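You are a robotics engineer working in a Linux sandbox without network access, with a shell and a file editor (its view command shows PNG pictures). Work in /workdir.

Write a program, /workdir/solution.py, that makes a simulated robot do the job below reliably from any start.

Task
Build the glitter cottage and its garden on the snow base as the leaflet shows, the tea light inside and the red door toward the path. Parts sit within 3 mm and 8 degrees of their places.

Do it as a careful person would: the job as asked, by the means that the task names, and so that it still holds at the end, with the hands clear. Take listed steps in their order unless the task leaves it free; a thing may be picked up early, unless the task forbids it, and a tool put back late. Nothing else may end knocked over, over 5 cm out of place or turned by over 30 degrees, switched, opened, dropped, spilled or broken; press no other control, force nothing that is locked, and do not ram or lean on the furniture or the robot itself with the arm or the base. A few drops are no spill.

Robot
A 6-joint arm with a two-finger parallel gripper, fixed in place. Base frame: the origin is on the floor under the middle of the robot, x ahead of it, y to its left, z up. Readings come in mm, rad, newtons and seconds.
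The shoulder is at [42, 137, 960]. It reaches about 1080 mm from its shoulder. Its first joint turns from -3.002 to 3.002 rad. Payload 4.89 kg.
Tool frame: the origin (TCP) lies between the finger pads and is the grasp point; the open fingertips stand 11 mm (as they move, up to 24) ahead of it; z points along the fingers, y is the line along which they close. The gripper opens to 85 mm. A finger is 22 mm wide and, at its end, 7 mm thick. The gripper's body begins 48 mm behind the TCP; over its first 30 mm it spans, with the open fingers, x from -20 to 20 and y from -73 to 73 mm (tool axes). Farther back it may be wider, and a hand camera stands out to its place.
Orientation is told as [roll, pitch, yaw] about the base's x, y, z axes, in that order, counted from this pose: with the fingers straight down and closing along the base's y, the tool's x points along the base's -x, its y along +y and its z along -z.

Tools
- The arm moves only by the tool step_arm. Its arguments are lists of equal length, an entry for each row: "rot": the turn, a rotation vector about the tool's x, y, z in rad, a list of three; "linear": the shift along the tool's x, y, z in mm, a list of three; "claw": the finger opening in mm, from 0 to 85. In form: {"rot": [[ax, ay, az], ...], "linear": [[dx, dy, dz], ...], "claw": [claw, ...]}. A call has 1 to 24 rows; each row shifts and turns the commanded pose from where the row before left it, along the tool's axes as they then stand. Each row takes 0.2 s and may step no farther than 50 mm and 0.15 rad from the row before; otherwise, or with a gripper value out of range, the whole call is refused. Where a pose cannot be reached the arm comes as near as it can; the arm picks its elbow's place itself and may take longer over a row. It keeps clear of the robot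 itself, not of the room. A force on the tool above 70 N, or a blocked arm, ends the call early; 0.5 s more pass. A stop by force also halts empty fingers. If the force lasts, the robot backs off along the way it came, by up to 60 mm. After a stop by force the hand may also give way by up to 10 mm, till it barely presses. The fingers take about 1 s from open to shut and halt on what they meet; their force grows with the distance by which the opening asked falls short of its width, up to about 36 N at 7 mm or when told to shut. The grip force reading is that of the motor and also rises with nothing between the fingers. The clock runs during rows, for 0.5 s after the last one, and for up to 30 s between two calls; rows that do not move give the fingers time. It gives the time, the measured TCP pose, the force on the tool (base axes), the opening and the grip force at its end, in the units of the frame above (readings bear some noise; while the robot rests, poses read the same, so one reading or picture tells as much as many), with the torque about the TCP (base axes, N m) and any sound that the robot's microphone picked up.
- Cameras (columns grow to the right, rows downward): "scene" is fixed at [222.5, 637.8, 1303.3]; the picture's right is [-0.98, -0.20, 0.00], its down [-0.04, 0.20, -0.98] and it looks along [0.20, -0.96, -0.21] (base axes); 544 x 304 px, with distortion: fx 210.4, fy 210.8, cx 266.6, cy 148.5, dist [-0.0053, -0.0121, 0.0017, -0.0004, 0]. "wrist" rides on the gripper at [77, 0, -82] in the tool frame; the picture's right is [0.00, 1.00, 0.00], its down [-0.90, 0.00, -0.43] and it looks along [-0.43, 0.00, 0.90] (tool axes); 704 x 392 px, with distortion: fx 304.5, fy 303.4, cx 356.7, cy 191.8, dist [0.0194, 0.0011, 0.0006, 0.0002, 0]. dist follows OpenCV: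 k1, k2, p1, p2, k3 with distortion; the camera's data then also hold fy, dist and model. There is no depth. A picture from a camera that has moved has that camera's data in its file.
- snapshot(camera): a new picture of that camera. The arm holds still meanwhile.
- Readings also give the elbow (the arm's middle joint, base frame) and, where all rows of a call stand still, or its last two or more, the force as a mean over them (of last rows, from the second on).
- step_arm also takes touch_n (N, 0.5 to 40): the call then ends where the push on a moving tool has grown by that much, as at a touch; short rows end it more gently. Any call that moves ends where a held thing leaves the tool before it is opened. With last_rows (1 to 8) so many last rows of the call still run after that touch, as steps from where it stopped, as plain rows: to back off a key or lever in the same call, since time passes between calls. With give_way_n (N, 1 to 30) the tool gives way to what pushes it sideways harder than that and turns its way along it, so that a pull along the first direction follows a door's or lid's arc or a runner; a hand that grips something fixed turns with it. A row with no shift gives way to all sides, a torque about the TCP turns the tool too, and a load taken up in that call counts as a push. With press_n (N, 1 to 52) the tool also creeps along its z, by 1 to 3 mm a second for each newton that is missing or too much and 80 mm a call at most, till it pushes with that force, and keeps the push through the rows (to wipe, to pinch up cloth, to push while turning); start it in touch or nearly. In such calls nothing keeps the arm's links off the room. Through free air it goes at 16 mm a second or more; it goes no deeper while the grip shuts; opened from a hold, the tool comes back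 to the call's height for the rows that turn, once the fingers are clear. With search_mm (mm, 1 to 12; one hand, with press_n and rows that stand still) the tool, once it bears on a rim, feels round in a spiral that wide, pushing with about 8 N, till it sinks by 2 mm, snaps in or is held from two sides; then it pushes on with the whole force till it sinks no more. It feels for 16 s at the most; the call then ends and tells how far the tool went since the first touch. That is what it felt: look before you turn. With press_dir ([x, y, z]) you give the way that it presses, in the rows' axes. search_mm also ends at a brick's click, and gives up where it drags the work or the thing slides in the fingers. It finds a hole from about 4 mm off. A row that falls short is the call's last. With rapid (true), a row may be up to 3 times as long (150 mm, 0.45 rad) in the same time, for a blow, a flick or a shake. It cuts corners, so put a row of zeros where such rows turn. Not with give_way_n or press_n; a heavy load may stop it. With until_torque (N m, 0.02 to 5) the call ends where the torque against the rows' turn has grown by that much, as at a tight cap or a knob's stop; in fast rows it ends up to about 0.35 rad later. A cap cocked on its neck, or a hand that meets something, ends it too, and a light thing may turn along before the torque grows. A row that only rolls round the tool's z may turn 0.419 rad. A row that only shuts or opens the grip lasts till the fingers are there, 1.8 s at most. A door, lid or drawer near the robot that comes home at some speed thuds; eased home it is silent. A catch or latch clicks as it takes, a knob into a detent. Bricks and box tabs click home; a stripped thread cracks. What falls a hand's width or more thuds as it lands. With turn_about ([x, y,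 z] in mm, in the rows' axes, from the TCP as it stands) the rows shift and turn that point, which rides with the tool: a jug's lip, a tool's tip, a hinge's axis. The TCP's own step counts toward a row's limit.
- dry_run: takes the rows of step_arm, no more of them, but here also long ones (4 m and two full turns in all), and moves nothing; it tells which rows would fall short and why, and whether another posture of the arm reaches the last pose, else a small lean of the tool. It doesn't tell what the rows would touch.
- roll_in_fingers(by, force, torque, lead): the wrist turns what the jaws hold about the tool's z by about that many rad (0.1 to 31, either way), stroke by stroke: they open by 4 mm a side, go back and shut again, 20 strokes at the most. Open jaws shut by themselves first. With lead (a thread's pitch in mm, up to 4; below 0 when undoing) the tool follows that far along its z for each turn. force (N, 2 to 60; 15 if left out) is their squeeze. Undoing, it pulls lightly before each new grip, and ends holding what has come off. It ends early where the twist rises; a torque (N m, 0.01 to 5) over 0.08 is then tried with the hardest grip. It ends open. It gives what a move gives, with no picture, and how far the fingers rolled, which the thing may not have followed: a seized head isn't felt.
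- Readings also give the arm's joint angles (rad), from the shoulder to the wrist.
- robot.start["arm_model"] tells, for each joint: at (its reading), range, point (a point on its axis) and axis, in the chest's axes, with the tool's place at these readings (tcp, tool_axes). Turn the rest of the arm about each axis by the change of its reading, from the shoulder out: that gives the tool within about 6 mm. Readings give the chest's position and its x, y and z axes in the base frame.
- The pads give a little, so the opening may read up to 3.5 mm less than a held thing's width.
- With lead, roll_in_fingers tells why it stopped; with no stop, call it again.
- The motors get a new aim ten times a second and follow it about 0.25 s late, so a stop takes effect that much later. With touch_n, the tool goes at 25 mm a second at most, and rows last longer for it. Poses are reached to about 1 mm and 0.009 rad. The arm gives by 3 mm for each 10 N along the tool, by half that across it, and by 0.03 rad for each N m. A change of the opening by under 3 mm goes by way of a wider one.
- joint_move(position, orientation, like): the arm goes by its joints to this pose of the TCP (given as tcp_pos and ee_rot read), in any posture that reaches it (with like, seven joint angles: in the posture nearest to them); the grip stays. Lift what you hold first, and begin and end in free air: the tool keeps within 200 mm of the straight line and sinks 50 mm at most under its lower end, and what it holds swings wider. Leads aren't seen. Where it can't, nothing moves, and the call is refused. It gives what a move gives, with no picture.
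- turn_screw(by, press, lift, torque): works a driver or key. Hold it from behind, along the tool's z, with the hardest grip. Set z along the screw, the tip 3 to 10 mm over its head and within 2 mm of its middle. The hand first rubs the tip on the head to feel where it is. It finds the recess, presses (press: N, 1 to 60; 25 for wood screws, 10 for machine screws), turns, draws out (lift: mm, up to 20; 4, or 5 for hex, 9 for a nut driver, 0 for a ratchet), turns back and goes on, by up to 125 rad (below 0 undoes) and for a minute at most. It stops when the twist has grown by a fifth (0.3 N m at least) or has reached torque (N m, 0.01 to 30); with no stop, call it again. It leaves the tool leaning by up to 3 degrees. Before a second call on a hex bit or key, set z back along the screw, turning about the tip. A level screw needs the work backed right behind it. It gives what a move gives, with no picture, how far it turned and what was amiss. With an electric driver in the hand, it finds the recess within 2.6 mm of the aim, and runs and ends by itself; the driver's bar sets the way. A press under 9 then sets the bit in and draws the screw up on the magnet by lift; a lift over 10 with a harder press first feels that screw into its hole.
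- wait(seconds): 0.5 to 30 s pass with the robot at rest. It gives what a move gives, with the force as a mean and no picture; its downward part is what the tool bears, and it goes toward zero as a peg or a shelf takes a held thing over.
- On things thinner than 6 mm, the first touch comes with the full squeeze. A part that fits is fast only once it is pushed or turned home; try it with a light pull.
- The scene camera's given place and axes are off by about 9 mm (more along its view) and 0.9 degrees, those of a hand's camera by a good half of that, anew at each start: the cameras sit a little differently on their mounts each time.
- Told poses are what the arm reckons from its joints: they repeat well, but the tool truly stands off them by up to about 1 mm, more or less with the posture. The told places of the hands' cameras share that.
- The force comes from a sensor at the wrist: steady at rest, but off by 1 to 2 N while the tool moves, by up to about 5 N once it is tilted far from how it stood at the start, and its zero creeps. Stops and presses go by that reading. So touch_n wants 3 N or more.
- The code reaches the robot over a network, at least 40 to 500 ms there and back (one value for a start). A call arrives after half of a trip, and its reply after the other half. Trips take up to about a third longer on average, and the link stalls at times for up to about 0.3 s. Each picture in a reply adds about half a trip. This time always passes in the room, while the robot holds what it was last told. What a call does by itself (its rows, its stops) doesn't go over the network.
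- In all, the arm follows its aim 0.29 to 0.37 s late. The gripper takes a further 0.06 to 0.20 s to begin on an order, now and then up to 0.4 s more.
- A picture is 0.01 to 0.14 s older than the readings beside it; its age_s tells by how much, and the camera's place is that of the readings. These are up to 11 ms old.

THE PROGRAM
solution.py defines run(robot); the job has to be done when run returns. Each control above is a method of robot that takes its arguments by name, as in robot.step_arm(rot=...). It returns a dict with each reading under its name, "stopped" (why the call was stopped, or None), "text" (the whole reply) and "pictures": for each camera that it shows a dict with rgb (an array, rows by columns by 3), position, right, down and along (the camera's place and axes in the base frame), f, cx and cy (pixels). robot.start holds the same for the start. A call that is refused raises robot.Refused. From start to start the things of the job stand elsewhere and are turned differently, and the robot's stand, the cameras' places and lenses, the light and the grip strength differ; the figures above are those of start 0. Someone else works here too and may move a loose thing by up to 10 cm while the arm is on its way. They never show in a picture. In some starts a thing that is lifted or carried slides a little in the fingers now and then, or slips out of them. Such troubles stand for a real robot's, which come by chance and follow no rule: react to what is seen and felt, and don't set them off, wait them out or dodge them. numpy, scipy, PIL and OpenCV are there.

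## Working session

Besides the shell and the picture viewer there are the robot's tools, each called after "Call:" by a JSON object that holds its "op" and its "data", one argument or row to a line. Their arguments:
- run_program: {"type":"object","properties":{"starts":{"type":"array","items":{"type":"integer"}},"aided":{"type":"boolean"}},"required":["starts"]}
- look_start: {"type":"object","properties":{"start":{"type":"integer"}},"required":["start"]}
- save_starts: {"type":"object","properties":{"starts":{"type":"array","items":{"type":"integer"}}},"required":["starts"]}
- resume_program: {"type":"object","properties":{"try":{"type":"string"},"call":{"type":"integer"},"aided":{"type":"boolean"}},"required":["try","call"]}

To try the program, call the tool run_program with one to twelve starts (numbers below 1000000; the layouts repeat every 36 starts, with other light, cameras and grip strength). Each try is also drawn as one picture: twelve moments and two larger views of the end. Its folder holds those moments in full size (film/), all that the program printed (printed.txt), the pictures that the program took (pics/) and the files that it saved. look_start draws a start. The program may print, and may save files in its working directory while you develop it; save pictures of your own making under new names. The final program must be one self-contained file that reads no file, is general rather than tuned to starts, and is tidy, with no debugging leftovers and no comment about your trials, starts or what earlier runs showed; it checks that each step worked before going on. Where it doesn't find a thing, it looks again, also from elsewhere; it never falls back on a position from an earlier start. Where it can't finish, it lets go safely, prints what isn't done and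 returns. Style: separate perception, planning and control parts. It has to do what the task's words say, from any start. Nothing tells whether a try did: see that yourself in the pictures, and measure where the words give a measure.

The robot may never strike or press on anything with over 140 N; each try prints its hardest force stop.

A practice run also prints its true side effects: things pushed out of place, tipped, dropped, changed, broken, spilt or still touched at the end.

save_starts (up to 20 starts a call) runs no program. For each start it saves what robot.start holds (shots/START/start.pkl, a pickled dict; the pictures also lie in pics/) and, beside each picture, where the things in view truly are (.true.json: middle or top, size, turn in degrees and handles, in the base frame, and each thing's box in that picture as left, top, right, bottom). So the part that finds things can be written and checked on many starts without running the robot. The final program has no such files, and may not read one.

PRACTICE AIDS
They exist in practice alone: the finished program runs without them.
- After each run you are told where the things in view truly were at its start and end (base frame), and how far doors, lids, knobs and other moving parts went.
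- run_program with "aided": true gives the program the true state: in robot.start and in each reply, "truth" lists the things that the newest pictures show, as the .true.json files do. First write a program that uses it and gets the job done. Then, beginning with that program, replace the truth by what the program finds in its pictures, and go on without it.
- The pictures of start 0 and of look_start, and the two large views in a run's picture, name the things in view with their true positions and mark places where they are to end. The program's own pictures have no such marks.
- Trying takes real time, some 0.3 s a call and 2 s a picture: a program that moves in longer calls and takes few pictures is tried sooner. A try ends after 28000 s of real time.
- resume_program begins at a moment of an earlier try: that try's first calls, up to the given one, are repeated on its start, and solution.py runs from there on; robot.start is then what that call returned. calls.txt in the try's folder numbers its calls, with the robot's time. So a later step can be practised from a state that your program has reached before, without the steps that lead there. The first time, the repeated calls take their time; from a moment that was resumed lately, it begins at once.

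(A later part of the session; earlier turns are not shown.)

```bash
cd /workdir && ls && wc -l src/*.py dev/*.py && cat dev/build.sh && cat src/00_head.py src/10_kit.py
```

```text
dev
pics
runs
shots
solution.py
src
start0
view
   124 src/00_head.py
   317 src/10_kit.py
   114 src/20_view.py
   178 src/25_fit.py
    53 src/30_table.py
   123 src/35_search.py
   171 src/40_scene.py
    70 src/50_kin.py
   188 src/55_plan.py
    82 src/70_arm.py
    95 src/75_cell.py
   162 src/80_job.py
    74 dev/ba0.py
    20 dev/col0.py
    49 dev/common.py
     9 dev/ed.py
    27 dev/exp_survey.py
    19 dev/fine.py
     8 dev/fine2.py
    10 dev/lay.py
    36 dev/lib0.py
    36 dev/lib1.py
    29 dev/meas.py
    11 dev/meas2.py
    26 dev/ortho.py
    27 dev/reach.py
    26 dev/shapefit.py
    19 dev/sheet.py
    19 dev/t1.py
    32 dev/t2.py
    19 dev/t3.py
     9 dev/tk.py
    31 dev/wrap.py
  2213 total
cd /workdir
if [ "$1" = final ]; then cat src/*.py | grep -v '#DBG$' > solution.py; else cat src/*.py dev/wrap.py > solution.py; fi
python -c "import ast;ast.parse(open('solution.py').read())" && wc -l solution.py
"""Builds the glitter cottage and its garden on the snow base.

The file runs from the bottom up: geometry and the kit's measures, perception,
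planning, control, and last the job itself. Lengths are in mm, angles in rad.
"""
import itertools
from dataclasses import dataclass, field
from functools import cached_property, lru_cache

import cv2
import numpy as np
from scipy import ndimage
from scipy.optimize import least_squares
from scipy.spatial import ConvexHull
from scipy.spatial.transform import Rotation


# =============================================================================
# Geometry
# =============================================================================

UP = np.array([0.0, 0.0, 1.0])
FINGERS_DOWN = np.diag([-1.0, 1.0, -1.0])


class Trouble(Exception):
    """A step did not work out."""


def frame(position=(0, 0, 0), rotation=None):
    """A pose as a 4 x 4 matrix."""
    pose = np.eye(4)
    pose[:3, 3] = position
    if rotation is not None:
        pose[:3, :3] = rotation
    return pose


def turn(vector):
    return Rotation.from_rotvec(vector).as_matrix()


def turn_vector(rotation):
    return Rotation.from_matrix(rotation).as_rotvec()


def upright(x, y, z, yaw=0.0):
    return frame((x, y, z), turn(UP * yaw))


def nudge(six):
    """The pose made of a shift and a rotation vector."""
    return frame(six[:3], turn(six[3:]))


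def as_six(pose):
    return np.r_[pose[:3, 3], turn_vector(pose[:3, :3])]


def inverse(pose):
    return frame(-pose[:3, :3].T @ pose[:3, 3], pose[:3, :3].T)


def apply(pose, points):
    return np.asarray(points, float) @ pose[:3, :3].T + pose[:3, 3]


def shifted(pose, shift):
    return frame(pose[:3, 3] + shift, pose[:3, :3])


def raised(pose, height):
    return shifted(pose, UP * height)


def yaw_of(pose):
    return np.arctan2(pose[1, 0], pose[0, 0])


def lean_of(pose):
    return np.arccos(np.clip(pose[2, 2], -1, 1))


def heading(angle):
    return np.array([np.cos(angle), np.sin(angle), 0.0])


def wrap(angle, period=2 * np.pi):
    return (angle + period / 2) % period - period / 2


def norm(vectors):
    return np.linalg.norm(vectors, axis=-1)


def unit(vectors):
    return vectors / np.maximum(norm(vectors), 1e-9)[..., None]


def gap_between(a, b):
    """Distance and angle between two poses."""
    return norm(a[:3, 3] - b[:3, 3]), norm(turn_vector(a[:3, :3].T @ b[:3, :3]))


def blend(a, b, share):
    rotation = a[:3, :3] @ turn(share * turn_vector(a[:3, :3].T @ b[:3, :3]))
    return frame(a[:3, 3] + share * (b[:3, 3] - a[:3, 3]), rotation)


def line_of_poses(a, b, step=40.0, turn_step=0.12):
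    """Poses from just after a up to b, on a straight line."""
    distance, angle = gap_between(a, b)
    count = max(1, int(np.ceil(max(distance / step, angle / turn_step))))
    return [blend(a, b, (i + 1) / count) for i in range(count)]


def hand_rotation(yaw, pitch=0.0):
    """Fingers down, the camera looking toward yaw; pitch swings the fingers that way too."""
    return turn(UP * yaw) @ turn([0, -pitch, 0]) @ FINGERS_DOWN


def told_pose(reply):
    return frame(reply["tcp_pos"], Rotation.from_euler("xyz", reply["ee_rot"]).as_matrix() @ FINGERS_DOWN)



# =============================================================================
# Shapes of the kit and of the hand
# =============================================================================

class Piece:
    """A convex piece of one colour. Only the outlines of crisp pieces are measured."""

    def __init__(self, points, colour, crisp=True):
        hull = ConvexHull(points)
        _, first, face = np.unique(hull.equations.round(4), axis=0, return_index=True, return_inverse=True)
        self.planes, self.corners = hull.equations[first], hull.points[hull.vertices]
        self.triangles, self.normals = hull.points[hull.simplices], hull.equations[:, :3]
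        self.colour, self.crisp = colour, crisp
        self.edges = [(*hull.points[np.delete(simplex, k)], face[i], face[j])
                      for i, simplex in enumerate(hull.simplices)
                      for k, j in enumerate(hull.neighbors[i]) if i < j and face[i] != face[j]]


def block(xs, ys, zs, colour, crisp=True):
    return Piece(list(itertools.product(xs, ys, zs)), colour, crisp)


def panel(outline, ys, colour, crisp=True):
    """An outline of (x, z) points, thickened along y."""
    return Piece([(x, y, z) for x, z in outline for y in ys], colour, crisp)


def slab(outline, zs, colour, crisp=True):
    """An outline of (x, y) points, thickened along z."""
    return Piece([(x, y, z) for x, y in outline for z in zs], colour, crisp)


def oval(x, y, a, b=None, count=28):
    angles = (np.arange(count) + 0.5) * 2 * np.pi / count
    swell = 2 / (1 + np.cos(np.pi / count))
    return np.c_[x + swell * a * np.cos(angles), y + swell * (b or a) * np.sin(angles)]


def turned(profile, colour, crisp=True, count=28):
    """A round piece from its (radius, z) profile."""
    return Piece([(x, y, z) for radius, z in profile for x, y in oval(0, 0, radius, count=count)], colour, crisp)


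def ball(radius, height, colour, crisp=True):
    angles = np.linspace(-1.35, 1.35, 8)
    return turned(zip(radius * np.cos(angles), height + radius * np.sin(angles)), colour, crisp, count=16)


class Solid:
    """A rigid thing made of convex pieces, with samples along its edges and on its skin."""

    SKIN_POINTS = 2000

    def __init__(self, pieces, spacing=2.0):
        self.pieces = pieces
        self.colours = np.array([piece.colour for piece in pieces])
        self.planes = np.vstack([piece.planes for piece in pieces])
        self.first = np.cumsum([0] + [len(piece.planes) for piece in pieces])[:-1]
        self.corners = np.vstack([piece.corners for piece in pieces])
        self.low, self.high = self.corners.min(0), self.corners.max(0)
        self.centre = (self.low + self.high) / 2
        self.radius = norm(self.corners - self.centre).max()
        self.spacing = spacing

    @cached_property
    def rims(self):
        """Samples of the edges: point, direction, two faces, piece, length, and whether both faces lie bare."""
        rows = []
        for index, piece in enumerate(self.pieces):
            for a, b, *faces in piece.edges if piece.crisp else ():
                length = norm(b - a)
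                count = max(1, round(length / self.spacing))
                rows += [(a + (b - a) * (i + 0.5) / count, (b - a) / length, self.first[index] + np.array(faces),
                          index, length / count) for i in range(count) if length > 0.3]
        columns = [np.array(column) for column in zip(*rows)]
        normals = self.planes[columns[2], :3]
        inward = unit(normals[:, ::-1] - normals * (normals[:, 0] * normals[:, 1]).sum(1)[:, None, None])
        bare = self.distance(columns[0][:, None] + 0.1 * normals - 0.2 * inward) > 0.01
        return [column[bare.any(1)] for column in columns + [bare.all(1)]]

    @cached_property
    def areas(self):
        triangles = np.vstack([piece.triangles for piece in self.pieces])
        return triangles, norm(np.cross(triangles[:, 1] - triangles[:, 0], triangles[:, 2] - triangles[:, 0])) / 2

    @property
    def skin_area(self):
        """The area that each point of the skin stands for."""
        return self.areas[1].sum() / self.SKIN_POINTS

    @cached_property
    def skin(self):
        """Points spread evenly over the outer surface, with their normals and colours."""
        triangles, areas = self.areas
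        normals = np.vstack([piece.normals for piece in self.pieces])
        colours = np.repeat(self.colours, [len(piece.normals) for piece in self.pieces])
        steps = np.arange(self.SKIN_POINTS) + 0.5
        which = np.searchsorted(np.cumsum(areas), steps * self.skin_area)
        a, b = np.sqrt(steps * 0.754878 % 1), steps * 0.569840 % 1
        points = np.einsum("nk,nkj->nj", np.c_[1 - a, a * (1 - b), a * b], triangles[which])
        outside = self.distance(points + 0.05 * normals[which]) > 0.04
        return points[outside], normals[which][outside], colours[which][outside]

    @cached_property
    def probes(self):
        """Points a few mm apart on the edges, to test for collisions."""
        points = np.vstack([np.linspace(a, b, int(norm(b - a) / 4) + 2) for piece in self.pieces
                            for a, b, *_ in piece.edges])
        return points[np.unique(np.round(points / max(4, self.radius / 14)), axis=0, return_index=True)[1]]

    def distance(self, points):
        """How far points lie outside the solid, at least."""
        heights = points @ self.planes[:, :3].T + self.planes[:, 3]
        return np.maximum.reduceat(heights, self.first, axis=-1).min(-1)

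    def cast(self, origin, rays):
        """How far each unit ray goes to meet the solid (inf for a miss), and which piece it meets."""
        depth, piece = np.full(len(rays), np.inf), np.zeros(len(rays), int)
        near = norm(np.cross(rays, self.centre - origin)) < self.radius
        if near.any():
            slope = rays[near] @ self.planes[:, :3].T + 1e-12
            reach = -(self.planes[:, :3] @ origin + self.planes[:, 3]) / slope
            enter = np.maximum.reduceat(np.where(slope < 0, reach, -np.inf), self.first, axis=1)
            leave = np.minimum.reduceat(np.where(slope > 0, reach, np.inf), self.first, axis=1)
            enter[(enter > leave) | (enter < 0)] = np.inf
            depth[near], piece[near] = enter.min(1), enter.argmin(1)
        return depth, piece


WIDE_OPEN = 85.0
CAMERA_SLANT = 0.443
BASE_HEIGHT = 14.0
SOCKET_DEPTH = 10.0
RACK_FLOOR = 5.0
GROOVES = (-110, -66, -22, 22, 66, 110)
FACES = (-1.5, 1.5)
HOLES = ((0, 28, 18.4), (-85, 50, 9.9), (85, 50, 9.9), (-75, -22, 9.9), (80, -20, 12.9), (-30, -40, 7.9))
SLOTS = ((0, 58, 45.5), (0, -2, 45.5), (-58, -68, 35.5), (58, -68, 35.5))
STONES = ((3, -15), (-3, -29), (3, -43), (-3, -57), (3, -71))


def base_shape():
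    """The snow base; its frame lies in its top, with the path toward -y."""
    outline = np.vstack([oval(x, y, 10, count=16) for x in (-100, 100) for y in (-70, 70)])
    film = (0, 0.02)
    return Solid([slab(outline, (-0.02, 0), "white"), slab(outline, (-BASE_HEIGHT, -0.02), "shade", False)]
                 + [slab(oval(*hole), film, "socket") for hole in HOLES]
                 + [block((x - half, x + half), (y - 1.68, y + 1.68), film, "socket") for x, y, half in SLOTS]
                 + [slab(oval(x, y, 8.1, 5.8, count=12), film, "stone") for x, y in STONES], spacing=3.0)


def rack_shape():
    rails = [block((-50, 50), (y + side * 2.1, y + side * 8.9), (RACK_FLOOR, 16), "wood")
             for y in GROOVES for side in (-1, 1)]
    return Solid([block((-50, 50), (-125, 125), (0, RACK_FLOOR), "wood")] + rails, spacing=4.0)


def leaflet_shape():
    """The leaning leaflet with its prop; its frame lies in the middle of its foot, and it leans toward +x."""
    sheet = Piece([(x + depth, y, z) for x, z in ((0, 1.5), (191, 265)) for y in (-210, 210) for depth in (0, 2)], "paper")
    prop = Piece([(x, y, z) for x, z in ((6, 0), (193, 0), (193, 258)) for y in (-200, 200)], "shade", False)
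    return Solid([sheet, prop], spacing=6.0)


def window(half, height):
    return block((-half, half), (-1.55, 1.55), (height - half, height + half), "pane", False)


def gable_shape(feature):
    def eave(x):
        return x, 100 - abs(x) * 0.748

    horns = [panel([(side * 36.9, 36), (side * 45, 36), eave(side * 45), eave(side * 38.3), (side * 36.9, 68.5)],
                   FACES, "blue") for side in (-1, 1)]
    middle = panel([(-33.1, 36), (33.1, 36), (33.1, 71), eave(32), eave(0), eave(-32), (-33.1, 71)], FACES, "blue")
    return Solid([block((-45, 45), FACES, (0, 36), "blue"), middle, window(7.5, 73), feature] + horns)


def wall_shape():
    legs = [block(xs, FACES, (0, 26.5), "pink") for xs in ((-40, -31.9), (-28.1, 28.1), (31.9, 40))]
    return Solid([block((-40, 40), FACES, (26.5, 58), "pink"), window(11, 32)] + legs)


def fence_shape():
    pickets = [panel([(x - 4.5, 19), (x + 4.5, 19), (x + 4.5, 31), (x, 36), (x - 4.5, 31)], FACES, "ivory")
               for x in np.linspace(-30.5, 30.5, 6)]
    return Solid([block((-35, 35), FACES, (0, 19), "ivory")] + pickets, spacing=1.5)


def roof_shape():
    slopes = [panel([(side * 55, 0), (side * 55, 3.6), (0, 44.8), (0, 41)], (-46, 46), "white") for side in (-1, 1)]
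    gloom = panel([(-52, 0), (52, 0), (0, 39)], (-43, 43), "shade", False)
    return Solid(slopes + [gloom, block((-9, 9), (-9, 9), (38, 67.3), "red"),
                           block((-9.1, 9.1), (-9.1, 9.1), (67.3, 68.9), "white")], spacing=3.0)


def foot(radius, height, colour):
    return turned([(radius - 0.6, 0), (radius, 1), (radius, height)], colour, count=36)


def light_shape():
    return Solid([foot(17.9, 16.6, "ivory"), turned([(2.9, 16.6), (4.7, 23), (0.5, 34.5)], "amber", count=12)])


def tree_shape(colour):
    crown = turned([(11.1, 12), (12.9, 15), (12.8, 25), (9.6, 38), (5.8, 52), (1.7, 66)], colour, count=12)
    return Solid([foot(9.5, 12, "wood"), crown])


def lantern_shape():
    return Solid([foot(7.5, 12.3, "black"), turned([(2.1, 12.3), (2.1, 46)], "black", count=12),
                  turned([(5.5, 46), (6.1, 58)], "amber", count=16),
                  turned([(7, 58), (0.5, 64.3)], "black", count=16)])


def snowman_shape():
    """The nose points along -y."""
    nose = Piece([(x, -9, 37 + z) for x, z in oval(0, 0, 1.8, count=6)] + [(0, -15.5, 37)], "carrot", False)
    return Solid([foot(12.5, 10.5, "snow"), ball(13.7, 19.7, "snow"), ball(10, 37.5, "snow"),
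                  turned([(10, 28.5), (10, 31.5)], "red", False, 16), nose,
                  turned([(10, 43.7), (10, 45.2)], "black", count=16),
                  turned([(6, 45.2), (6, 54)], "black", count=16)])


def fingertip_lead(opening):
    """How far the fingertips stand ahead of the TCP."""
    return 24.3 - 57 * (1 - np.sqrt(1 - (opening / 114 - 0.1) ** 2))


@lru_cache(maxsize=None)
def fingers_shape(opening):
    """Both fingers with their links, in the tool frame."""
    inner, tip = opening / 2, fingertip_lead(opening)
    knuckle_y, knuckle_z = 55 + opening * 0.09, -63 - opening * 0.28
    outlines = [(11, [(inner, tip), (inner + 7.5, tip), (inner + 9, tip - 38), (inner, tip - 38)]),
                (14, [(inner + 2, tip - 36), (inner + 13, tip - 28), (inner + 31, tip - 47), (inner + 28, tip - 57),
                      (inner + 2, tip - 49)]),
                (14, [(inner + 20, tip - 52), (inner + 31, tip - 47), (knuckle_y + 7, knuckle_z),
                      (knuckle_y, knuckle_z - 7), (knuckle_y - 6, knuckle_z)]),
                (20, [(inner + 2, tip - 42), (inner + 13, tip - 40), (20, -80), (7, -77)])]
    return Solid([Piece([(x, side * y, z) for y, z in outline for x in (-half, half)], "hand", False)
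                  for half, outline in outlines for side in (-1, 1)])


@lru_cache(maxsize=None)
def hand_shape(opening):
    """The gripper with its camera, in the tool frame."""
    return Solid(fingers_shape(opening).pieces + [
        turned([(38, -150), (38, -82)], "hand", count=12), block((-30, 30), (-38, 38), (-82, -62), "hand"),
        block((60, 102), (-22, 22), (-120, -72), "hand"), block((30, 90), (-15, 15), (-148, -105), "hand"),
        block((-64, -30), (-24, 24), (-118, -68), "hand")])


@dataclass(frozen=True)
class Kind:
    """A kind of part. The pads touch it around the height hold, and reach on beyond that by bite."""
    name: str
    solid: Solid
    width: float
    hold: float
    bite: float
    sides: int = 0      # from how many directions it is gripped; 0 for any
    alike: int = 0      # in how many turns it looks the same; 0 for all

    @property
    def flat(self):
        return self.sides == 2

    @property
    def ajar(self):
        """The opening at which the fingers pass over it."""
        return round(self.width + 13)

    @property
    def overhead(self):
        """How far above its grip the hand looks at it."""
        return max(45, self.solid.high[2] - self.hold + self.bite + 10)

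    def grip(self, yaw, pitch):
        """The hand's pose in the part's frame."""
        rotation = hand_rotation(yaw, pitch)
        return frame(UP * self.hold - rotation[:, 2] * (fingertip_lead(self.width) - self.bite), rotation)


DOOR = block((-11, 11), (-3.5, -1.4), (10, 50), "red", False)
TEA_LIGHT = Kind("tea light", light_shape(), 36, 13.8, 2.6)
DOOR_GABLE = Kind("door gable", gable_shape(DOOR), 3, 84, 14, sides=2, alike=1)
WINDOW_GABLE = Kind("window gable", gable_shape(window(10, 42)), 3, 84, 14, sides=2, alike=2)
SIDE_WALL = Kind("side wall", wall_shape(), 3, 48, 10, sides=2, alike=2)
ROOF = Kind("roof", roof_shape(), 18, 58, 9, sides=4, alike=2)
GREEN_TREE = Kind("green tree", tree_shape("fir"), 25, 20, 6.5)
CREAM_TREE = Kind("cream tree", tree_shape("straw"), 25, 20, 6.5)
LANTERN = Kind("lantern", lantern_shape(), 13, 55, 8)
SNOWMAN = Kind("snowman", snowman_shape(), 27, 19.7, 6.5, alike=1)
FENCE = Kind("fence", fence_shape(), 3, 26, 10, sides=2, alike=2)


@dataclass(frozen=True, eq=False)
class Seat:
    """Where a part ends, in the base's frame, and how far it travels down in its guides to get there."""
    kind: Kind
    pose: np.ndarray
    depth: float = SOCKET_DEPTH


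def socket(kind, place):
    return Seat(kind, upright(*place[:2], -SOCKET_DEPTH))


LEAFLET_ORDER = (
    socket(TEA_LIGHT, HOLES[0]), socket(WINDOW_GABLE, SLOTS[0]), socket(DOOR_GABLE, SLOTS[1]),
    Seat(SIDE_WALL, upright(-35, 28, 0, np.pi / 2), 39), Seat(SIDE_WALL, upright(35, 28, 0, np.pi / 2), 39),
    Seat(ROOF, upright(0, 28, 49), 0),
    socket(GREEN_TREE, HOLES[1]), socket(GREEN_TREE, HOLES[2]), socket(CREAM_TREE, HOLES[3]),
    socket(LANTERN, HOLES[5]), socket(SNOWMAN, HOLES[4]), socket(FENCE, SLOTS[2]), socket(FENCE, SLOTS[3]))
```

```bash
cd /workdir && cat src/20_view.py src/25_fit.py src/30_table.py
```

```text
# =============================================================================
# Perception: pictures
# =============================================================================

# Each colour: log(green / red), log(green / blue), the spread of these, and the range of
# log brightness against the table's.
COLOURS = {
    "table": (0.45, 0.16, 0.07, -1.7, 0.8),
    "white": (0.0, 0.0, 0.06, 0.8, 3.2),
    "snow": (0.0, 0.03, 0.08, -0.8, 2.0),
    "shade": (0.1, 0.08, 0.1, -4.0, 0.6),
    "stone": (0.02, -0.04, 0.06, -0.6, 1.3),
    "socket": (-0.15, 0.3, 0.15, -2.5, 1.0),
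    "ivory": (-0.11, 0.22, 0.07, -0.9, 2.3),
    "paper": (-0.07, 0.17, 0.09, 0.5, 2.6),
    "straw": (-0.17, 0.42, 0.07, -0.7, 1.3),
    "wood": (-0.44, 0.76, 0.1, -2.0, 1.0),
    "amber": (-0.6, 1.55, 0.2, -1.3, 1.2),
    "carrot": (-0.85, 0.6, 0.2, -1.6, 0.8),
    "pane": (-0.5, 1.0, 0.35, -1.3, 1.0),
    "fir": (0.85, 0.55, 0.1, -2.6, -0.5),
    "blue": (0.62, -0.26, 0.09, -2.0, 1.0),
    "pink": (-0.86, -0.12, 0.1, -2.0, 1.0),
    "red": (-1.45, 0.0, 0.22, -4.0, -0.7),
    "black": (0.05, 0.03, 0.13, -6.0, -1.0),
}


def likeness(tones, colour):
    """How well tones (as View.tones gives them) go with a colour, from 0 to 1."""
    u, v, spread, darkest, brightest = np.moveaxis(np.float32(COLOURS[colour] if isinstance(colour, str) else colour), -1, 0)
    brightness = tones[..., 2]
    spread = spread + 0.08 * np.hypot(u, v) + 0.05 * np.maximum(-1 - brightness, 0)
    off = ((tones[..., 0] - u) ** 2 + (tones[..., 1] - v) ** 2) / spread ** 2
    off += (np.maximum(np.maximum(darkest - brightness, brightness - brightest), 0) / 0.2) ** 2
    return 1 / (1 + (off / 4) ** 2)


def told_camera(picture):
    return frame(picture["position"], np.array([picture["right"], picture["down"], picture["along"]]).T)


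class View:
    """A picture and where it was taken from. All wrist views share one mount, which calibration refines."""

    def __init__(self, picture, hand=None, mount=None, opening=None, before=None):
        self.hand = told_camera(picture) if hand is None else hand
        self.mount = np.eye(4) if mount is None else mount
        self.opening = opening
        self.light = (picture["rgb"].astype(np.float32) / 255) ** 2.2
        self.size = np.array(self.light.shape[1::-1])
        self.focal = np.array([picture["f"], picture.get("fy", picture["f"])])
        self.middle = np.array([picture["cx"], picture["cy"]])
        self.distortion = np.array(picture.get("dist", np.zeros(5)), float)
        soft = cv2.GaussianBlur(self.light, (0, 0), 1.2)
        red, green, blue = np.moveaxis(np.log(soft + 0.002), -1, 0)
        self.green = (green - red > 0.22) & (2 * green - red - blue > 0.36) & (abs(green - blue - 0.17) < 0.3)
        self.gain = before.gain if before else np.full(3, 10, np.float32)
        if self.green.mean() > 0.03:
            table = np.exp([-COLOURS["table"][0], 0, -COLOURS["table"][1]])
            self.gain = np.float32(table / np.median(soft[self.green], axis=0))
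        self.tones = self.tone(cv2.GaussianBlur(self.light, (0, 0), 0.7))

    def tone(self, light):
        """Hue (two values) and brightness, on a log scale that the table's colour fixes."""
        red, green, blue = np.moveaxis(np.log(np.maximum(light, 0) * self.gain + 0.015), -1, 0)
        return np.stack([green - red, green - blue, green], -1)

    @property
    def pose(self):
        return self.hand @ self.mount

    @property
    def eye(self):
        return self.pose[:3, 3]

    def lens(self, local):
        """Pixels of points given in the camera's frame."""
        k1, k2, p1, p2, k3 = self.distortion
        x, y = np.moveaxis(np.clip(local[..., :2] / np.maximum(local[..., 2:], 1e-3), -1.6, 1.6), -1, 0)
        r2 = x * x + y * y
        swell = 1 + r2 * (k1 + r2 * (k2 + r2 * k3))
        return self.middle + self.focal * np.stack([x * swell + 2 * p1 * x * y + p2 * (r2 + 2 * x * x),
                                                    y * swell + 2 * p2 * x * y + p1 * (r2 + 2 * y * y)], -1)

    def project(self, points):
        return self.lens(apply(inverse(self.pose), points))

    def rays(self, pixels):
        """Unit directions through pixels, in the base frame."""
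        local = np.c_[(pixels - self.middle) / self.focal, np.ones(len(pixels))]
        for _ in range(3):
            local[:, :2] += (pixels - self.lens(local)) / self.focal
        return unit(local) @ self.pose[:3, :3].T

    def within(self, pixels, margin=1):
        return ((pixels >= margin) & (pixels <= self.size - 1 - margin)).all(-1)

    @staticmethod
    def read(image, pixels, smooth=cv2.INTER_LINEAR):
        """Values of an image at a two-dimensional array of pixels."""
        return cv2.remap(image, pixels.astype(np.float32), None, smooth, borderMode=cv2.BORDER_REPLICATE)

    def fingers(self, margin=3):
        """Mask of what the fingers hide."""
        mask = np.zeros(self.light.shape[:2], np.uint8)
        if self.opening is not None:
            for piece in fingers_shape(round(self.opening)).pieces:
                corners = apply(inverse(self.mount), piece.corners)
                pixels = self.middle + self.focal * corners[:, :2] / np.maximum(corners[:, 2:], 8)
                cv2.fillConvexPoly(mask, cv2.convexHull(pixels.round().astype(np.int32)), 1)
        return cv2.dilate(mask, np.ones((2 * margin + 1,) * 2)) > 0


# =============================================================================
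# Perception: fitting shapes to pictures
# =============================================================================

@dataclass(eq=False)
class Thing:
    """A solid and where it was last seen."""
    name: str
    solid: Solid
    pose: np.ndarray = None

    @property
    def centre(self):
        return apply(self.pose, self.solid.centre)

    def at(self, pose):
        return Thing(self.name, self.solid, pose)


def cast(things, eye, rays):
    """For each ray: how far it goes, the number of the thing it meets (-1 for none), and the colour there."""
    depth, which, colour = np.full(len(rays), np.inf), np.full(len(rays), -1), np.full(len(rays), "table", "U8")
    for index, thing in enumerate(things):
        reach, piece = thing.solid.cast(apply(inverse(thing.pose), eye), rays @ thing.pose[:3, :3])
        nearer = reach < depth
        depth[nearer], which[nearer], colour[nearer] = reach[nearer], index, thing.solid.colours[piece[nearer]]
    return depth, which, colour


def in_sight(view, points):
    """Pixels of points, and whether each is in the picture and clear of the fingers."""
    pixels = view.project(points)
    clear = view.within(pixels, 4)
    columns, rows = pixels[clear].round().astype(int).T
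    clear[clear] = ~view.fingers()[rows, columns]
    return pixels, clear


@dataclass
class Edges:
    """Points on a thing's edges, and where a picture shows each across its edge."""
    view: View
    points: np.ndarray
    pixels: np.ndarray
    normals: np.ndarray
    weights: np.ndarray
    found: np.ndarray

    def misfit(self, pose, camera=None):
        local = apply(inverse(self.view.pose if camera is None else camera) @ pose, self.points)
        return ((self.view.lens(local) - self.pixels) * self.normals).sum(1)


def expected_edges(view, thing, others):
    """The visible outlines and creases of a thing: samples, pixel normals, weights, and colours on both sides."""
    points, along, faces, pieces, lengths, bare = thing.solid.rims
    planes = thing.solid.planes
    eye = apply(inverse(thing.pose), view.eye)
    facing = (planes[faces][..., :3] * unit(eye - points)[:, None]).sum(-1)
    normals = planes[faces][..., :3]
    crease = bare & (facing.min(1) > 0.15) & ((normals[:, 0] * normals[:, 1]).sum(1) < 0.85)
    world = apply(thing.pose, points)
    pixels, clear = in_sight(view, world)
    keep = clear & (crease | (facing[:, 0] * facing[:, 1] < 0))
    points, along, pieces, lengths, normals, crease, world, pixels = (
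        column[keep] for column in (points, along, pieces, lengths, normals, crease, world, pixels))

    tangent = view.project(apply(thing.pose, points + 0.1 * along)) - pixels
    across = unit(tangent)[:, ::-1] * [1, -1]
    rise = normals @ thing.pose[2, :3]
    lower = np.where(rise[:, 0] < rise[:, 1], 1, -1)[:, None] * (normals[:, 0] - normals[:, 1])
    middles = np.array([piece.corners.mean(0) for piece in thing.solid.pieces])[pieces]
    outward = np.where(crease[:, None], lower, unit(points - middles))
    across *= np.sign(((view.project(apply(thing.pose, points + 0.1 * outward)) - pixels) * across).sum(1))[:, None]

    rays = np.vstack([unit(world - view.eye), view.rays(pixels - 0.7 * across), view.rays(pixels + 1.2 * across)])
    depth, which, colour = (column.reshape(3, -1) for column in cast([thing] + others, view.eye, rays))
    distance = norm(world - view.eye)
    seam = (which[2] == 0) & (colour[2] == colour[1]) & (abs(depth[2] - distance) < 4)
    keep = ((depth[0] > distance - 0.25) & (which[1] == 0) & (colour[1] == thing.solid.colours[pieces])
            & (depth[2] > distance - 4) & (crease | ~seam))
    weights = np.minimum(lengths * norm(tangent) * 10 / 4, 1) * np.where(crease, 0.5, 1)
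    return (column[keep] for column in (points, pixels, across, weights, colour[1], colour[2], crease))


def trace(view, thing, others, reach):
    """Looks for each expected edge within reach (mm) of its place."""
    points, pixels, across, weights, inside, outside, crease = expected_edges(view, thing, others)
    if not len(points):
        return Edges(view, points, pixels, across, weights, np.zeros(0, bool))
    reach = max(1.5, reach * view.focal[0] / norm(thing.centre - view.eye))
    offsets = np.arange(-np.ceil(reach) - 3, np.ceil(reach) + 3.1, 0.5)
    light = view.read(view.light, pixels[:, None] + offsets[:, None] * across[:, None], cv2.INTER_CUBIC)
    sideways = across[:, None, ::-1] * [1, -1]
    for side in (-0.8, 0.8):
        light += view.read(view.light, pixels[:, None] + offsets[:, None] * across[:, None] + side * sideways,
                           cv2.INTER_CUBIC)
    light /= 3
    smooth = ndimage.uniform_filter1d(light, 3, axis=1)
    before, after, offsets = smooth[:, :-8], smooth[:, 8:], offsets[4:-4]

    # The step between the two sides, weighed by the noise in each channel, is steepest on the edge.
    step = unit((after - before) / (after + before + 0.01))
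    slope = light[:, 2:] - light[:, :-2]
    left, steep, right = ((slope[:, 3 + k:slope.shape[1] - 3 + k] * step).sum(-1) for k in (-1, 0, 1))
    peak = (steep >= left) & (steep > right) & (steep > 0) & (abs(offsets) <= reach)
    before, after = view.tone(before), view.tone(after)
    contrast = norm((after - before) * [2, 2, 1])
    inner, outer = (np.array([COLOURS[name] for name in names])[:, None] for names in (inside, outside))
    fitting = (0.1 + likeness(before, inner)) * (0.3 + likeness(after, outer))
    fitting *= np.where(crease[:, None] & (after[..., 2] > before[..., 2]), 0.3, 1)
    merit = peak * (contrast > 0.15) * contrast / (contrast + 0.5) * fitting / (1 + 0.5 * (offsets / reach) ** 2)
    best = np.arange(len(points)), merit.argmax(1)
    fraction = 0.5 * (left - right)[best] / np.minimum((left - 2 * steep + right)[best], -1e-9)
    shift = offsets[best[1]] + 0.5 * np.clip(fraction, -0.5, 0.5)
    return Edges(view, points, pixels + shift[:, None] * across, across, weights, merit[best] > 0.06)


def adjust(misfit, weights, spread, scale, start):
    """Parameters with these spreads about zero that make the misfits (pixels) small, outliers aside."""
    values = start.copy()
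    for _ in range(6):
        errors = misfit(values)
        slopes = np.stack([(misfit(values + step) - errors) / 1e-4 for step in 1e-4 * np.eye(len(values))], 1)
        trust = weights / (1 + (errors / scale) ** 2) ** 2 / (0.6 * scale) ** 2
        stiffness = slopes.T @ (slopes * trust[:, None]) + np.diag(1 / spread ** 2)
        values -= np.linalg.solve(stiffness, slopes.T @ (trust * errors) + values / spread ** 2)
    return values


@dataclass
class Fit:
    pose: np.ndarray
    support: float
    amount: float


def fit(thing, views, others, spread, reach=6.0, pivot=None):
    """Moves a thing, by about spread along and around the pivot's axes, till its edges lie on the pictures'."""
    pivot = thing.pose if pivot is None else pivot
    others = [other for other in others if other is not thing]
    spread, values = np.array(spread, float), np.zeros(6)

    def moved(six):
        return pivot @ nudge(six) @ inverse(pivot) @ thing.pose

    for span in [span for span in (reach, reach * 0.7, reach * 0.45, reach * 0.25) if span > 1] + [1.0, 0.7]:
        traces = [trace(view, thing.at(moved(values)), others, span) for view in views]
        weights = np.concatenate([edges.weights * edges.found for edges in traces])

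        def misfit(six):
            return np.concatenate([edges.misfit(moved(six)) for edges in traces])

        values = adjust(misfit, weights, spread, 0.7 * span + 0.1, values)
    amount = sum(edges.weights.sum() for edges in traces)
    return Fit(moved(values), weights @ (abs(misfit(values)) < 1) / max(amount, 1), amount)


def calibrate(base, views, others):
    """Refines the camera's mount, which the views share, together with the base's pose."""
    mount, start = views[0].mount.copy(), base.pose
    spread, values = np.array([4, 4, 4, 0.012, 0.012, 0.012, 20, 20, 20, 0.002, 0.002, 0.1]), np.zeros(12)
    poses = [fit(base, [view], others, (10, 10, 10, 0.02, 0.02, 0.05), 14).pose for view in views]
    traces = [trace(view, base.at(pose), others, 1.0) for view, pose in zip(views, poses)]
    weights = np.concatenate([edges.weights * edges.found * (abs(edges.misfit(pose)) < 0.7)
                              for edges, pose in zip(traces, poses)])

    def misfit(twelve):
        return np.concatenate([edges.misfit(start @ nudge(twelve[6:]), edges.view.hand @ mount @ nudge(twelve[:6]))
                               for edges in traces])

    for scale in (10, 2, 0.8):
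        values = adjust(misfit, weights, spread, scale, values)
    views[0].mount[:] = mount @ nudge(values[:6])
    base.pose = start @ nudge(values[6:])
    return weights @ (abs(misfit(values)) < 1) / max(sum(edges.weights.sum() for edges in traces), 1)


# =============================================================================
# Perception: the table
# =============================================================================

USUAL_TABLE_HEIGHT = 750.0


def green_ground(views, height):
    """Points (x, y) of the largest patch at this height that some picture shows in the table's hue."""
    step = 4.0
    grid = np.stack(np.meshgrid(np.arange(-300, 1500, step), np.arange(-1300, 1300, step), [height]), -1)[:, :, 0]
    patch = np.zeros(grid.shape[:2], bool)
    for view in views:
        pixels = view.project(grid)
        patch |= (view.read(view.green.astype(np.uint8), pixels, cv2.INTER_NEAREST) > 0) & view.within(pixels)
    patch = ndimage.binary_opening(patch, np.ones((7, 7)))
    groups, count = ndimage.label(ndimage.binary_dilation(patch, iterations=12))
    if not count:
        return np.zeros((0, 2))
    return grid[patch & (groups == 1 + np.bincount(groups[patch])[1:].argmax())][:, :2]


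@dataclass
class Table:
    """The table top: x of its frame points away from the robot, y to the left."""
    pose: np.ndarray
    half: np.ndarray

    @classmethod
    def around(cls, points, height):
        centre, sides, degrees = cv2.minAreaRect(points.astype(np.float32))
        away = np.arctan2(centre[1], centre[0])
        yaw = away + wrap(np.radians(degrees) - away, np.pi / 2)
        swapped = abs(wrap(yaw - np.radians(degrees), np.pi)) > 1
        return cls(upright(*centre, height, yaw), np.array(sides[::-1] if swapped else sides) / 2 + 2)

    @property
    def height(self):
        return self.pose[2, 3]

    @property
    def yaw(self):
        return yaw_of(self.pose)

    def point(self, depth, side, rise=0.0):
        """A point by its shares (-1 to 1) of the table's half depth and half width."""
        return apply(self.pose, [depth * self.half[0], side * self.half[1], rise])

    def margin(self, points):
        """How far points lie inside the table's edges."""
        return (self.half - abs(apply(inverse(self.pose), points)[..., :2])).min(-1)
```

```bash
cd /workdir && cat src/35_search.py src/40_scene.py
```

```text
# =============================================================================
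# Perception: finding things
# =============================================================================

def evidence(tones, colour):
    """Above zero for tones of this colour, near zero for other things, below for the bare table."""
    if colour == "table":
        return likeness(tones, "table") - 0.5
    return likeness(tones, colour) - 0.6 * likeness(tones, "table") - 0.25


def agreement(thing, views, others, colours=None):
    """Mean evidence over the visible skin of a thing (or its parts of these colours), and that area in pixels."""
    points, normals, names = thing.solid.skin
    chosen = np.isin(names, colours) if colours else names != "shade"
    points, normals, names = apply(thing.pose, points[chosen]), normals[chosen] @ thing.pose[:3, :3].T, names[chosen]
    others = [other for other in others if other is not thing]
    total = area = 0.0
    for view in views:
        pixels, clear = in_sight(view, points)
        rays, distance = unit(points - view.eye), norm(points - view.eye)
        clear &= (normals * rays).sum(1) < -0.1
        clear[clear] = cast([thing] + others, view.eye, rays[clear])[0] > distance[clear] - 0.5
        weights = -(normals * rays).sum(1) * (view.focal[0] / distance) ** 2 * thing.solid.skin_area
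        tones = view.read(view.tones, pixels[None])[0]
        for name in set(names[clear]):
            pick = clear & (names == name)
            total += weights[pick] @ evidence(tones[pick], name)
        area += weights[clear].sum()
    return total / max(area, 1.0), area


def silhouette(view, things):
    """Mask of what these things cover."""
    mask = np.zeros(view.light.shape[:2], np.uint8)
    for thing in things:
        for piece in thing.solid.pieces:
            local = apply(inverse(view.pose) @ thing.pose, piece.corners)
            if local[:, 2].min() > 5:
                cv2.fillConvexPoly(mask, cv2.convexHull(view.lens(local).round().astype(np.int32)), 1)
    return mask > 0


class Search:
    """Finds things on the table by laying their coloured skin over maps of it made from several views."""

    STEP = 2.5

    def __init__(self, views, table):
        self.views, self.table = views, table
        self.axes = [np.arange(-half - 30, half + 30, self.STEP) for half in table.half]
        self.grid = np.stack(np.meshgrid(*self.axes, [0.0], indexing="ij"), -1)[:, :, 0]
        self.pixels = {}
        self.open = [self.table_mask(view) & ~view.fingers(5) for view in views]
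        self.spots = apply(table.pose, self.grid)
        self.free = table.margin(self.spots) > 0

    def table_mask(self, view):
        rows, columns = np.indices(view.light.shape[:2])[:, ::4, ::4]
        rays = view.rays(np.c_[columns.ravel(), rows.ravel()] + 1.5)
        ground = view.eye + rays * ((self.table.height - view.eye[2]) / np.minimum(rays[:, 2:], -1e-3))
        mask = (self.table.margin(ground) > 8).reshape(rows.shape)
        return cv2.resize(mask.astype(np.uint8), view.size, interpolation=cv2.INTER_NEAREST) > 0

    def explain(self, things):
        """What these things cover no longer speaks for or against any other."""
        for view, mask in zip(self.views, self.open):
            mask &= ~ndimage.binary_dilation(silhouette(view, things), iterations=2)
        for thing in things:
            local = apply(inverse(thing.pose), self.spots)[..., :2]
            if lean_of(thing.pose) < 0.2:
                self.free &= ((local < thing.solid.low[:2]) | (local > thing.solid.high[:2])).any(-1)

    def layer(self, maps, height):
        """The views' evidence, summed, for each spot of the table at this height above it."""
        if height not in self.pixels:
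            points = apply(self.table.pose, self.grid + UP * height)
            self.pixels[height] = [view.project(points).astype(np.float32) for view in self.views]
        return sum(cv2.remap(image, pixels, None, cv2.INTER_LINEAR) for image, pixels in zip(maps, self.pixels[height]))

    def template(self, things, count):
        """Skin points of things that are posed about the origin, with weights, and a rim of bare table."""
        points, weights, colours = [], [], []
        for thing in things:
            skin, normals, names = thing.solid.skin
            upward = normals @ thing.pose[2, :3]
            keep = (upward > -0.3) & (names != "shade")
            points.append(apply(thing.pose, skin[keep]))
            weights.append((0.4 + upward[keep]) * thing.solid.skin_area)
            colours.append(names[keep])
        points, weights, colours = map(np.concatenate, (points, weights, colours))
        for name in set(colours):
            weights[colours == name] /= weights[colours == name].sum() ** 0.4
        pick = np.searchsorted(np.cumsum(weights), (np.arange(count) + 0.5) / count * weights.sum())
        around = np.array([heading(angle)[:2] for angle in np.linspace(0, 2 * np.pi, 16, endpoint=False)])
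        hull = ConvexHull((points[:, None, :2] + 9 * around).reshape(-1, 2))
        outline = hull.points[np.r_[hull.vertices, hull.vertices[0]]]
        along = np.r_[0, np.cumsum(norm(np.diff(outline, axis=0)))]
        stations = np.linspace(0, along[-1], count // 3, endpoint=False)
        rim = np.c_[np.interp(stations, along, outline[:, 0]), np.interp(stations, along, outline[:, 1]), 0 * stations]
        return np.vstack([points[pick], rim]), np.r_[colours[pick], ["table"] * len(rim)]

    def candidates(self, things, yaws=(0.0,), count=150):
        """Yields poses on the table for things that are posed about the origin, the likeliest first."""
        points, colours = self.template(things, count)
        maps = {name: [np.float32(evidence(view.tones, name) * mask) for view, mask in zip(self.views, self.open)]
                for name in set(colours)}
        border = int(norm(points[:, :2]).max() / self.STEP) + 2
        keys = [(name, 4 * round(height / 4)) for name, height in zip(colours, points[:, 2])]
        layers = {key: np.pad(self.layer(maps[key[0]], key[1]), border) for key in set(keys)}
        rows, columns = self.free.shape
        scores = np.zeros((len(yaws), rows, columns), np.float32)
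        for score, yaw in zip(scores, yaws):
            offsets = border + np.round(points @ turn(UP * (yaw - self.table.yaw)).T / self.STEP).astype(int)
            for key, (row, column, _) in zip(keys, offsets):
                score += layers[key][row:row + rows, column:column + columns]
        best = np.where(self.free, scores.max(0), -np.inf)
        while best.max() > 0:
            spot = np.unravel_index(best.argmax(), best.shape)
            yield upright(*self.spots[spot], yaws[scores[:, spot[0], spot[1]].argmax()])
            best[norm(self.spots - self.spots[spot]) < 14] = -np.inf


# =============================================================================
# Perception: what is where
# =============================================================================

ROUND_ON_TABLE = (4, 4, 0.4, 0.002, 0.002, 0.001)
FLAT_ON_TABLE = (4, 4, 0.4, 0.002, 0.002, 0.05)
IN_GROOVE = (4, 1.2, 0.4, 0.03, 0.003, 0.015)


@dataclass(eq=False)
class Part(Thing):
    """A part of the kit. It is loose, stands on the rack or base, or is held."""
    kind: Kind = None
    holder: Thing = None
    seat: Seat = None

    @property
    def spread(self):
        return IN_GROOVE if self.kind.flat else FLAT_ON_TABLE if self.kind.sides else ROUND_ON_TABLE


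def turns(count, span=2 * np.pi):
    return np.arange(count) * span / count


class Scene:
    """The table and all that is on it, as last seen."""

    def __init__(self):
        self.table = None
        self.base = Thing("snow base", base_shape())
        self.rack = Thing("rack", rack_shape())
        self.leaflet = Thing("leaflet", leaflet_shape())
        self.parts = [Part(seat.kind.name, seat.kind.solid, kind=seat.kind) for seat in LEAFLET_ORDER]

    def things(self, *but):
        return [thing for thing in [self.base, self.rack, self.leaflet] + self.parts
                if thing.pose is not None and thing not in but]

    def riders(self, holder):
        return [part for part in self.parts if part.holder is holder]

    def move(self, thing, pose):
        """Notes a thing's new pose; what stands on it goes along."""
        for part in self.riders(thing):
            part.pose = pose @ inverse(thing.pose) @ part.pose
        thing.pose = pose

    def assembly(self, thing, lift=0.0):
        """A thing and its riders, posed about the origin."""
        origin = frame(UP * lift)
        return [thing.at(origin)] + [part.at(origin @ inverse(thing.pose) @ part.pose) for part in self.riders(thing)]

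    def fit_at(self, thing, pose, views, spread, reach):
        """Fits a thing from a guessed pose, with its riders along."""
        riders = self.riders(thing)
        others = self.things(thing, *riders) + [part.at(pose @ inverse(thing.pose) @ part.pose) for part in riders]
        return fit(thing.at(pose), views, others, spread, reach)

    def find_base(self, search, rise=0.5):
        guesses = search.candidates(self.assembly(self.base, BASE_HEIGHT), turns(72), 300)
        for guess in itertools.islice(guesses, 2):
            fits = [self.fit_at(self.base, guess @ upright(0, 0, BASE_HEIGHT, yaw), search.views,
                                (10, 10, rise, 0.002, 0.002, 0.1), 10) for yaw in turns(2)]
            best = max(fits, key=lambda result: result.support)
            note("base", [round(f.support, 2) for f in fits], best.pose[:3, 3])  #DBG
            if best.support > 0.65:
                self.move(self.base, best.pose)
                return True
        return False

    def find_leaflet(self, search):
        yaws = self.table.yaw + np.linspace(-0.6, 0.6, 25)
        for guess in itertools.islice(search.candidates([self.leaflet.at(np.eye(4))], yaws), 1):
            self.leaflet.pose = self.fit_at(self.leaflet, guess, search.views, (8, 8, 1, 0.002, 0.01, 0.05), 12).pose
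            note("leaflet", self.leaflet.pose[:3, 3], agreement(self.leaflet, search.views, self.things()))  #DBG
            return agreement(self.leaflet, search.views, self.things())[0] > 0.2
        return False

    def find_rack(self, search):
        yaws = turns(72) if self.riders(self.rack) else turns(36, np.pi) + self.table.yaw - np.pi
        for guess in itertools.islice(search.candidates(self.assembly(self.rack), yaws), 1):
            slips = (0,) if self.riders(self.rack) else (-16, -8, 0, 8, 16)
            fits = [self.fit_at(self.rack, guess @ frame((0, slip, 0)), search.views[:3], FLAT_ON_TABLE, 6)
                    for slip in slips]
            note("rack", [round(f.support, 2) for f in fits])  #DBG
            self.move(self.rack, max(fits, key=lambda result: result.support).pose)
            return True
        return False

    def find_plates(self, views):
        """Tells which plate stands in which groove of the rack."""
        for groove in GROOVES:
            place = self.rack.pose @ frame((0, groove, RACK_FLOOR))
            if any(norm(part.pose[:3, 3] - place[:3, 3]) < 20 for part in self.riders(self.rack)):
                continue
            missing = {part.kind: part for part in self.parts if part.kind.flat and part.pose is None}
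            guesses = [(part, place @ upright(0, 0, 0, yaw))
                       for part in missing.values() for yaw in turns(2 // part.kind.alike)]
            merits = [np.prod(agreement(part.at(pose), views, self.things()))
                      + 4 * np.prod(agreement(part.at(pose), views, self.things(), ["red", "pane"]))
                      for part, pose in guesses]
            if guesses and max(merits) > 0:
                part, pose = guesses[np.argmax(merits)]
                result = self.fit_at(part, pose, views, IN_GROOVE, 5)
                note("groove", groove, part.name, np.round(merits), result.support)  #DBG
                if result.support > 0.45:
                    part.pose, part.holder = result.pose, self.rack

    def find_loose(self, part, search):
        best, floor = None, 0.75
        for guess in itertools.islice(search.candidates([part.at(np.eye(4))], turns(24, np.pi) if part.kind.sides else [0]), 4):
            result = self.fit_at(part, guess, search.views, part.spread, 5)
            match, area = agreement(part.at(result.pose), search.views, self.things())
            merit = result.support + min(match, 0.3)
            note("  loose", part.name, result.pose[:2, 3], result.support, match, area)  #DBG
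            if merit > floor and match > 0.05 and area > 100:
                best, floor = result.pose, merit
            if floor > 1.05:
                break
        part.pose = best

    def find_all(self, views, held=None):
        """Finds everything afresh, but for what is held. Tells whether the large things were all there."""
        for part in self.parts:
            if part.holder is None and part is not held:
                part.pose = None
        search = Search(views, self.table)
        whole = True
        for thing, find in ((self.base, self.find_base), (self.leaflet, self.find_leaflet), (self.rack, self.find_rack)):
            whole &= find(search)
            if thing is self.rack and thing.pose is not None:
                self.find_plates(views)
            if thing.pose is not None:
                search.explain([thing] + self.riders(thing))
        for kind in (ROOF, TEA_LIGHT, SNOWMAN, CREAM_TREE, GREEN_TREE, LANTERN):
            for part in self.parts:
                if part.kind is kind and part.pose is None:
                    self.find_loose(part, search)
                    search.explain([part] if part.pose is not None else [])
        return whole

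    def gone(self, view, *but):
        """The things that are not where the view should show them."""
        missed = []
        for thing in self.things(*but):
            match, area = agreement(thing, [view], self.things())
            if area > 250 and match < -0.1:
                note("gone", thing.name, match, area)  #DBG
                missed.append(thing)
        return missed

    def find_nose(self, snowman, views):
        """Turns the snowman's pose to where the pictures show its nose; tells how sure that is."""
        yaws = turns(120)
        nose = np.array([(0, -reach, 37) for reach in (11.5, 12.5, 13.5, 14.5)])
        points = np.vstack([apply(snowman.pose @ upright(0, 0, 0, yaw), nose) for yaw in yaws])
        score = np.zeros(len(points))
        for view in views:
            pixels, clear = in_sight(view, points)
            distance = norm(points - view.eye)
            depth, _, colour = cast(self.things(), view.eye, unit(points - view.eye))
            clear &= (depth > distance) | (colour == "carrot")
            tones = view.read(view.tones, pixels[None])[0]
            score += clear * (likeness(tones, "carrot") - 0.1) * (view.focal[0] / distance) ** 2
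        score = ndimage.gaussian_filter1d(score.reshape(len(yaws), -1).mean(1), 1.5, mode="wrap")
        snowman.pose = snowman.pose @ upright(0, 0, 0, yaws[score.argmax()])
        note("nose", np.degrees(yaw_of(snowman.pose)), score.max())  #DBG
        return score.max()
```

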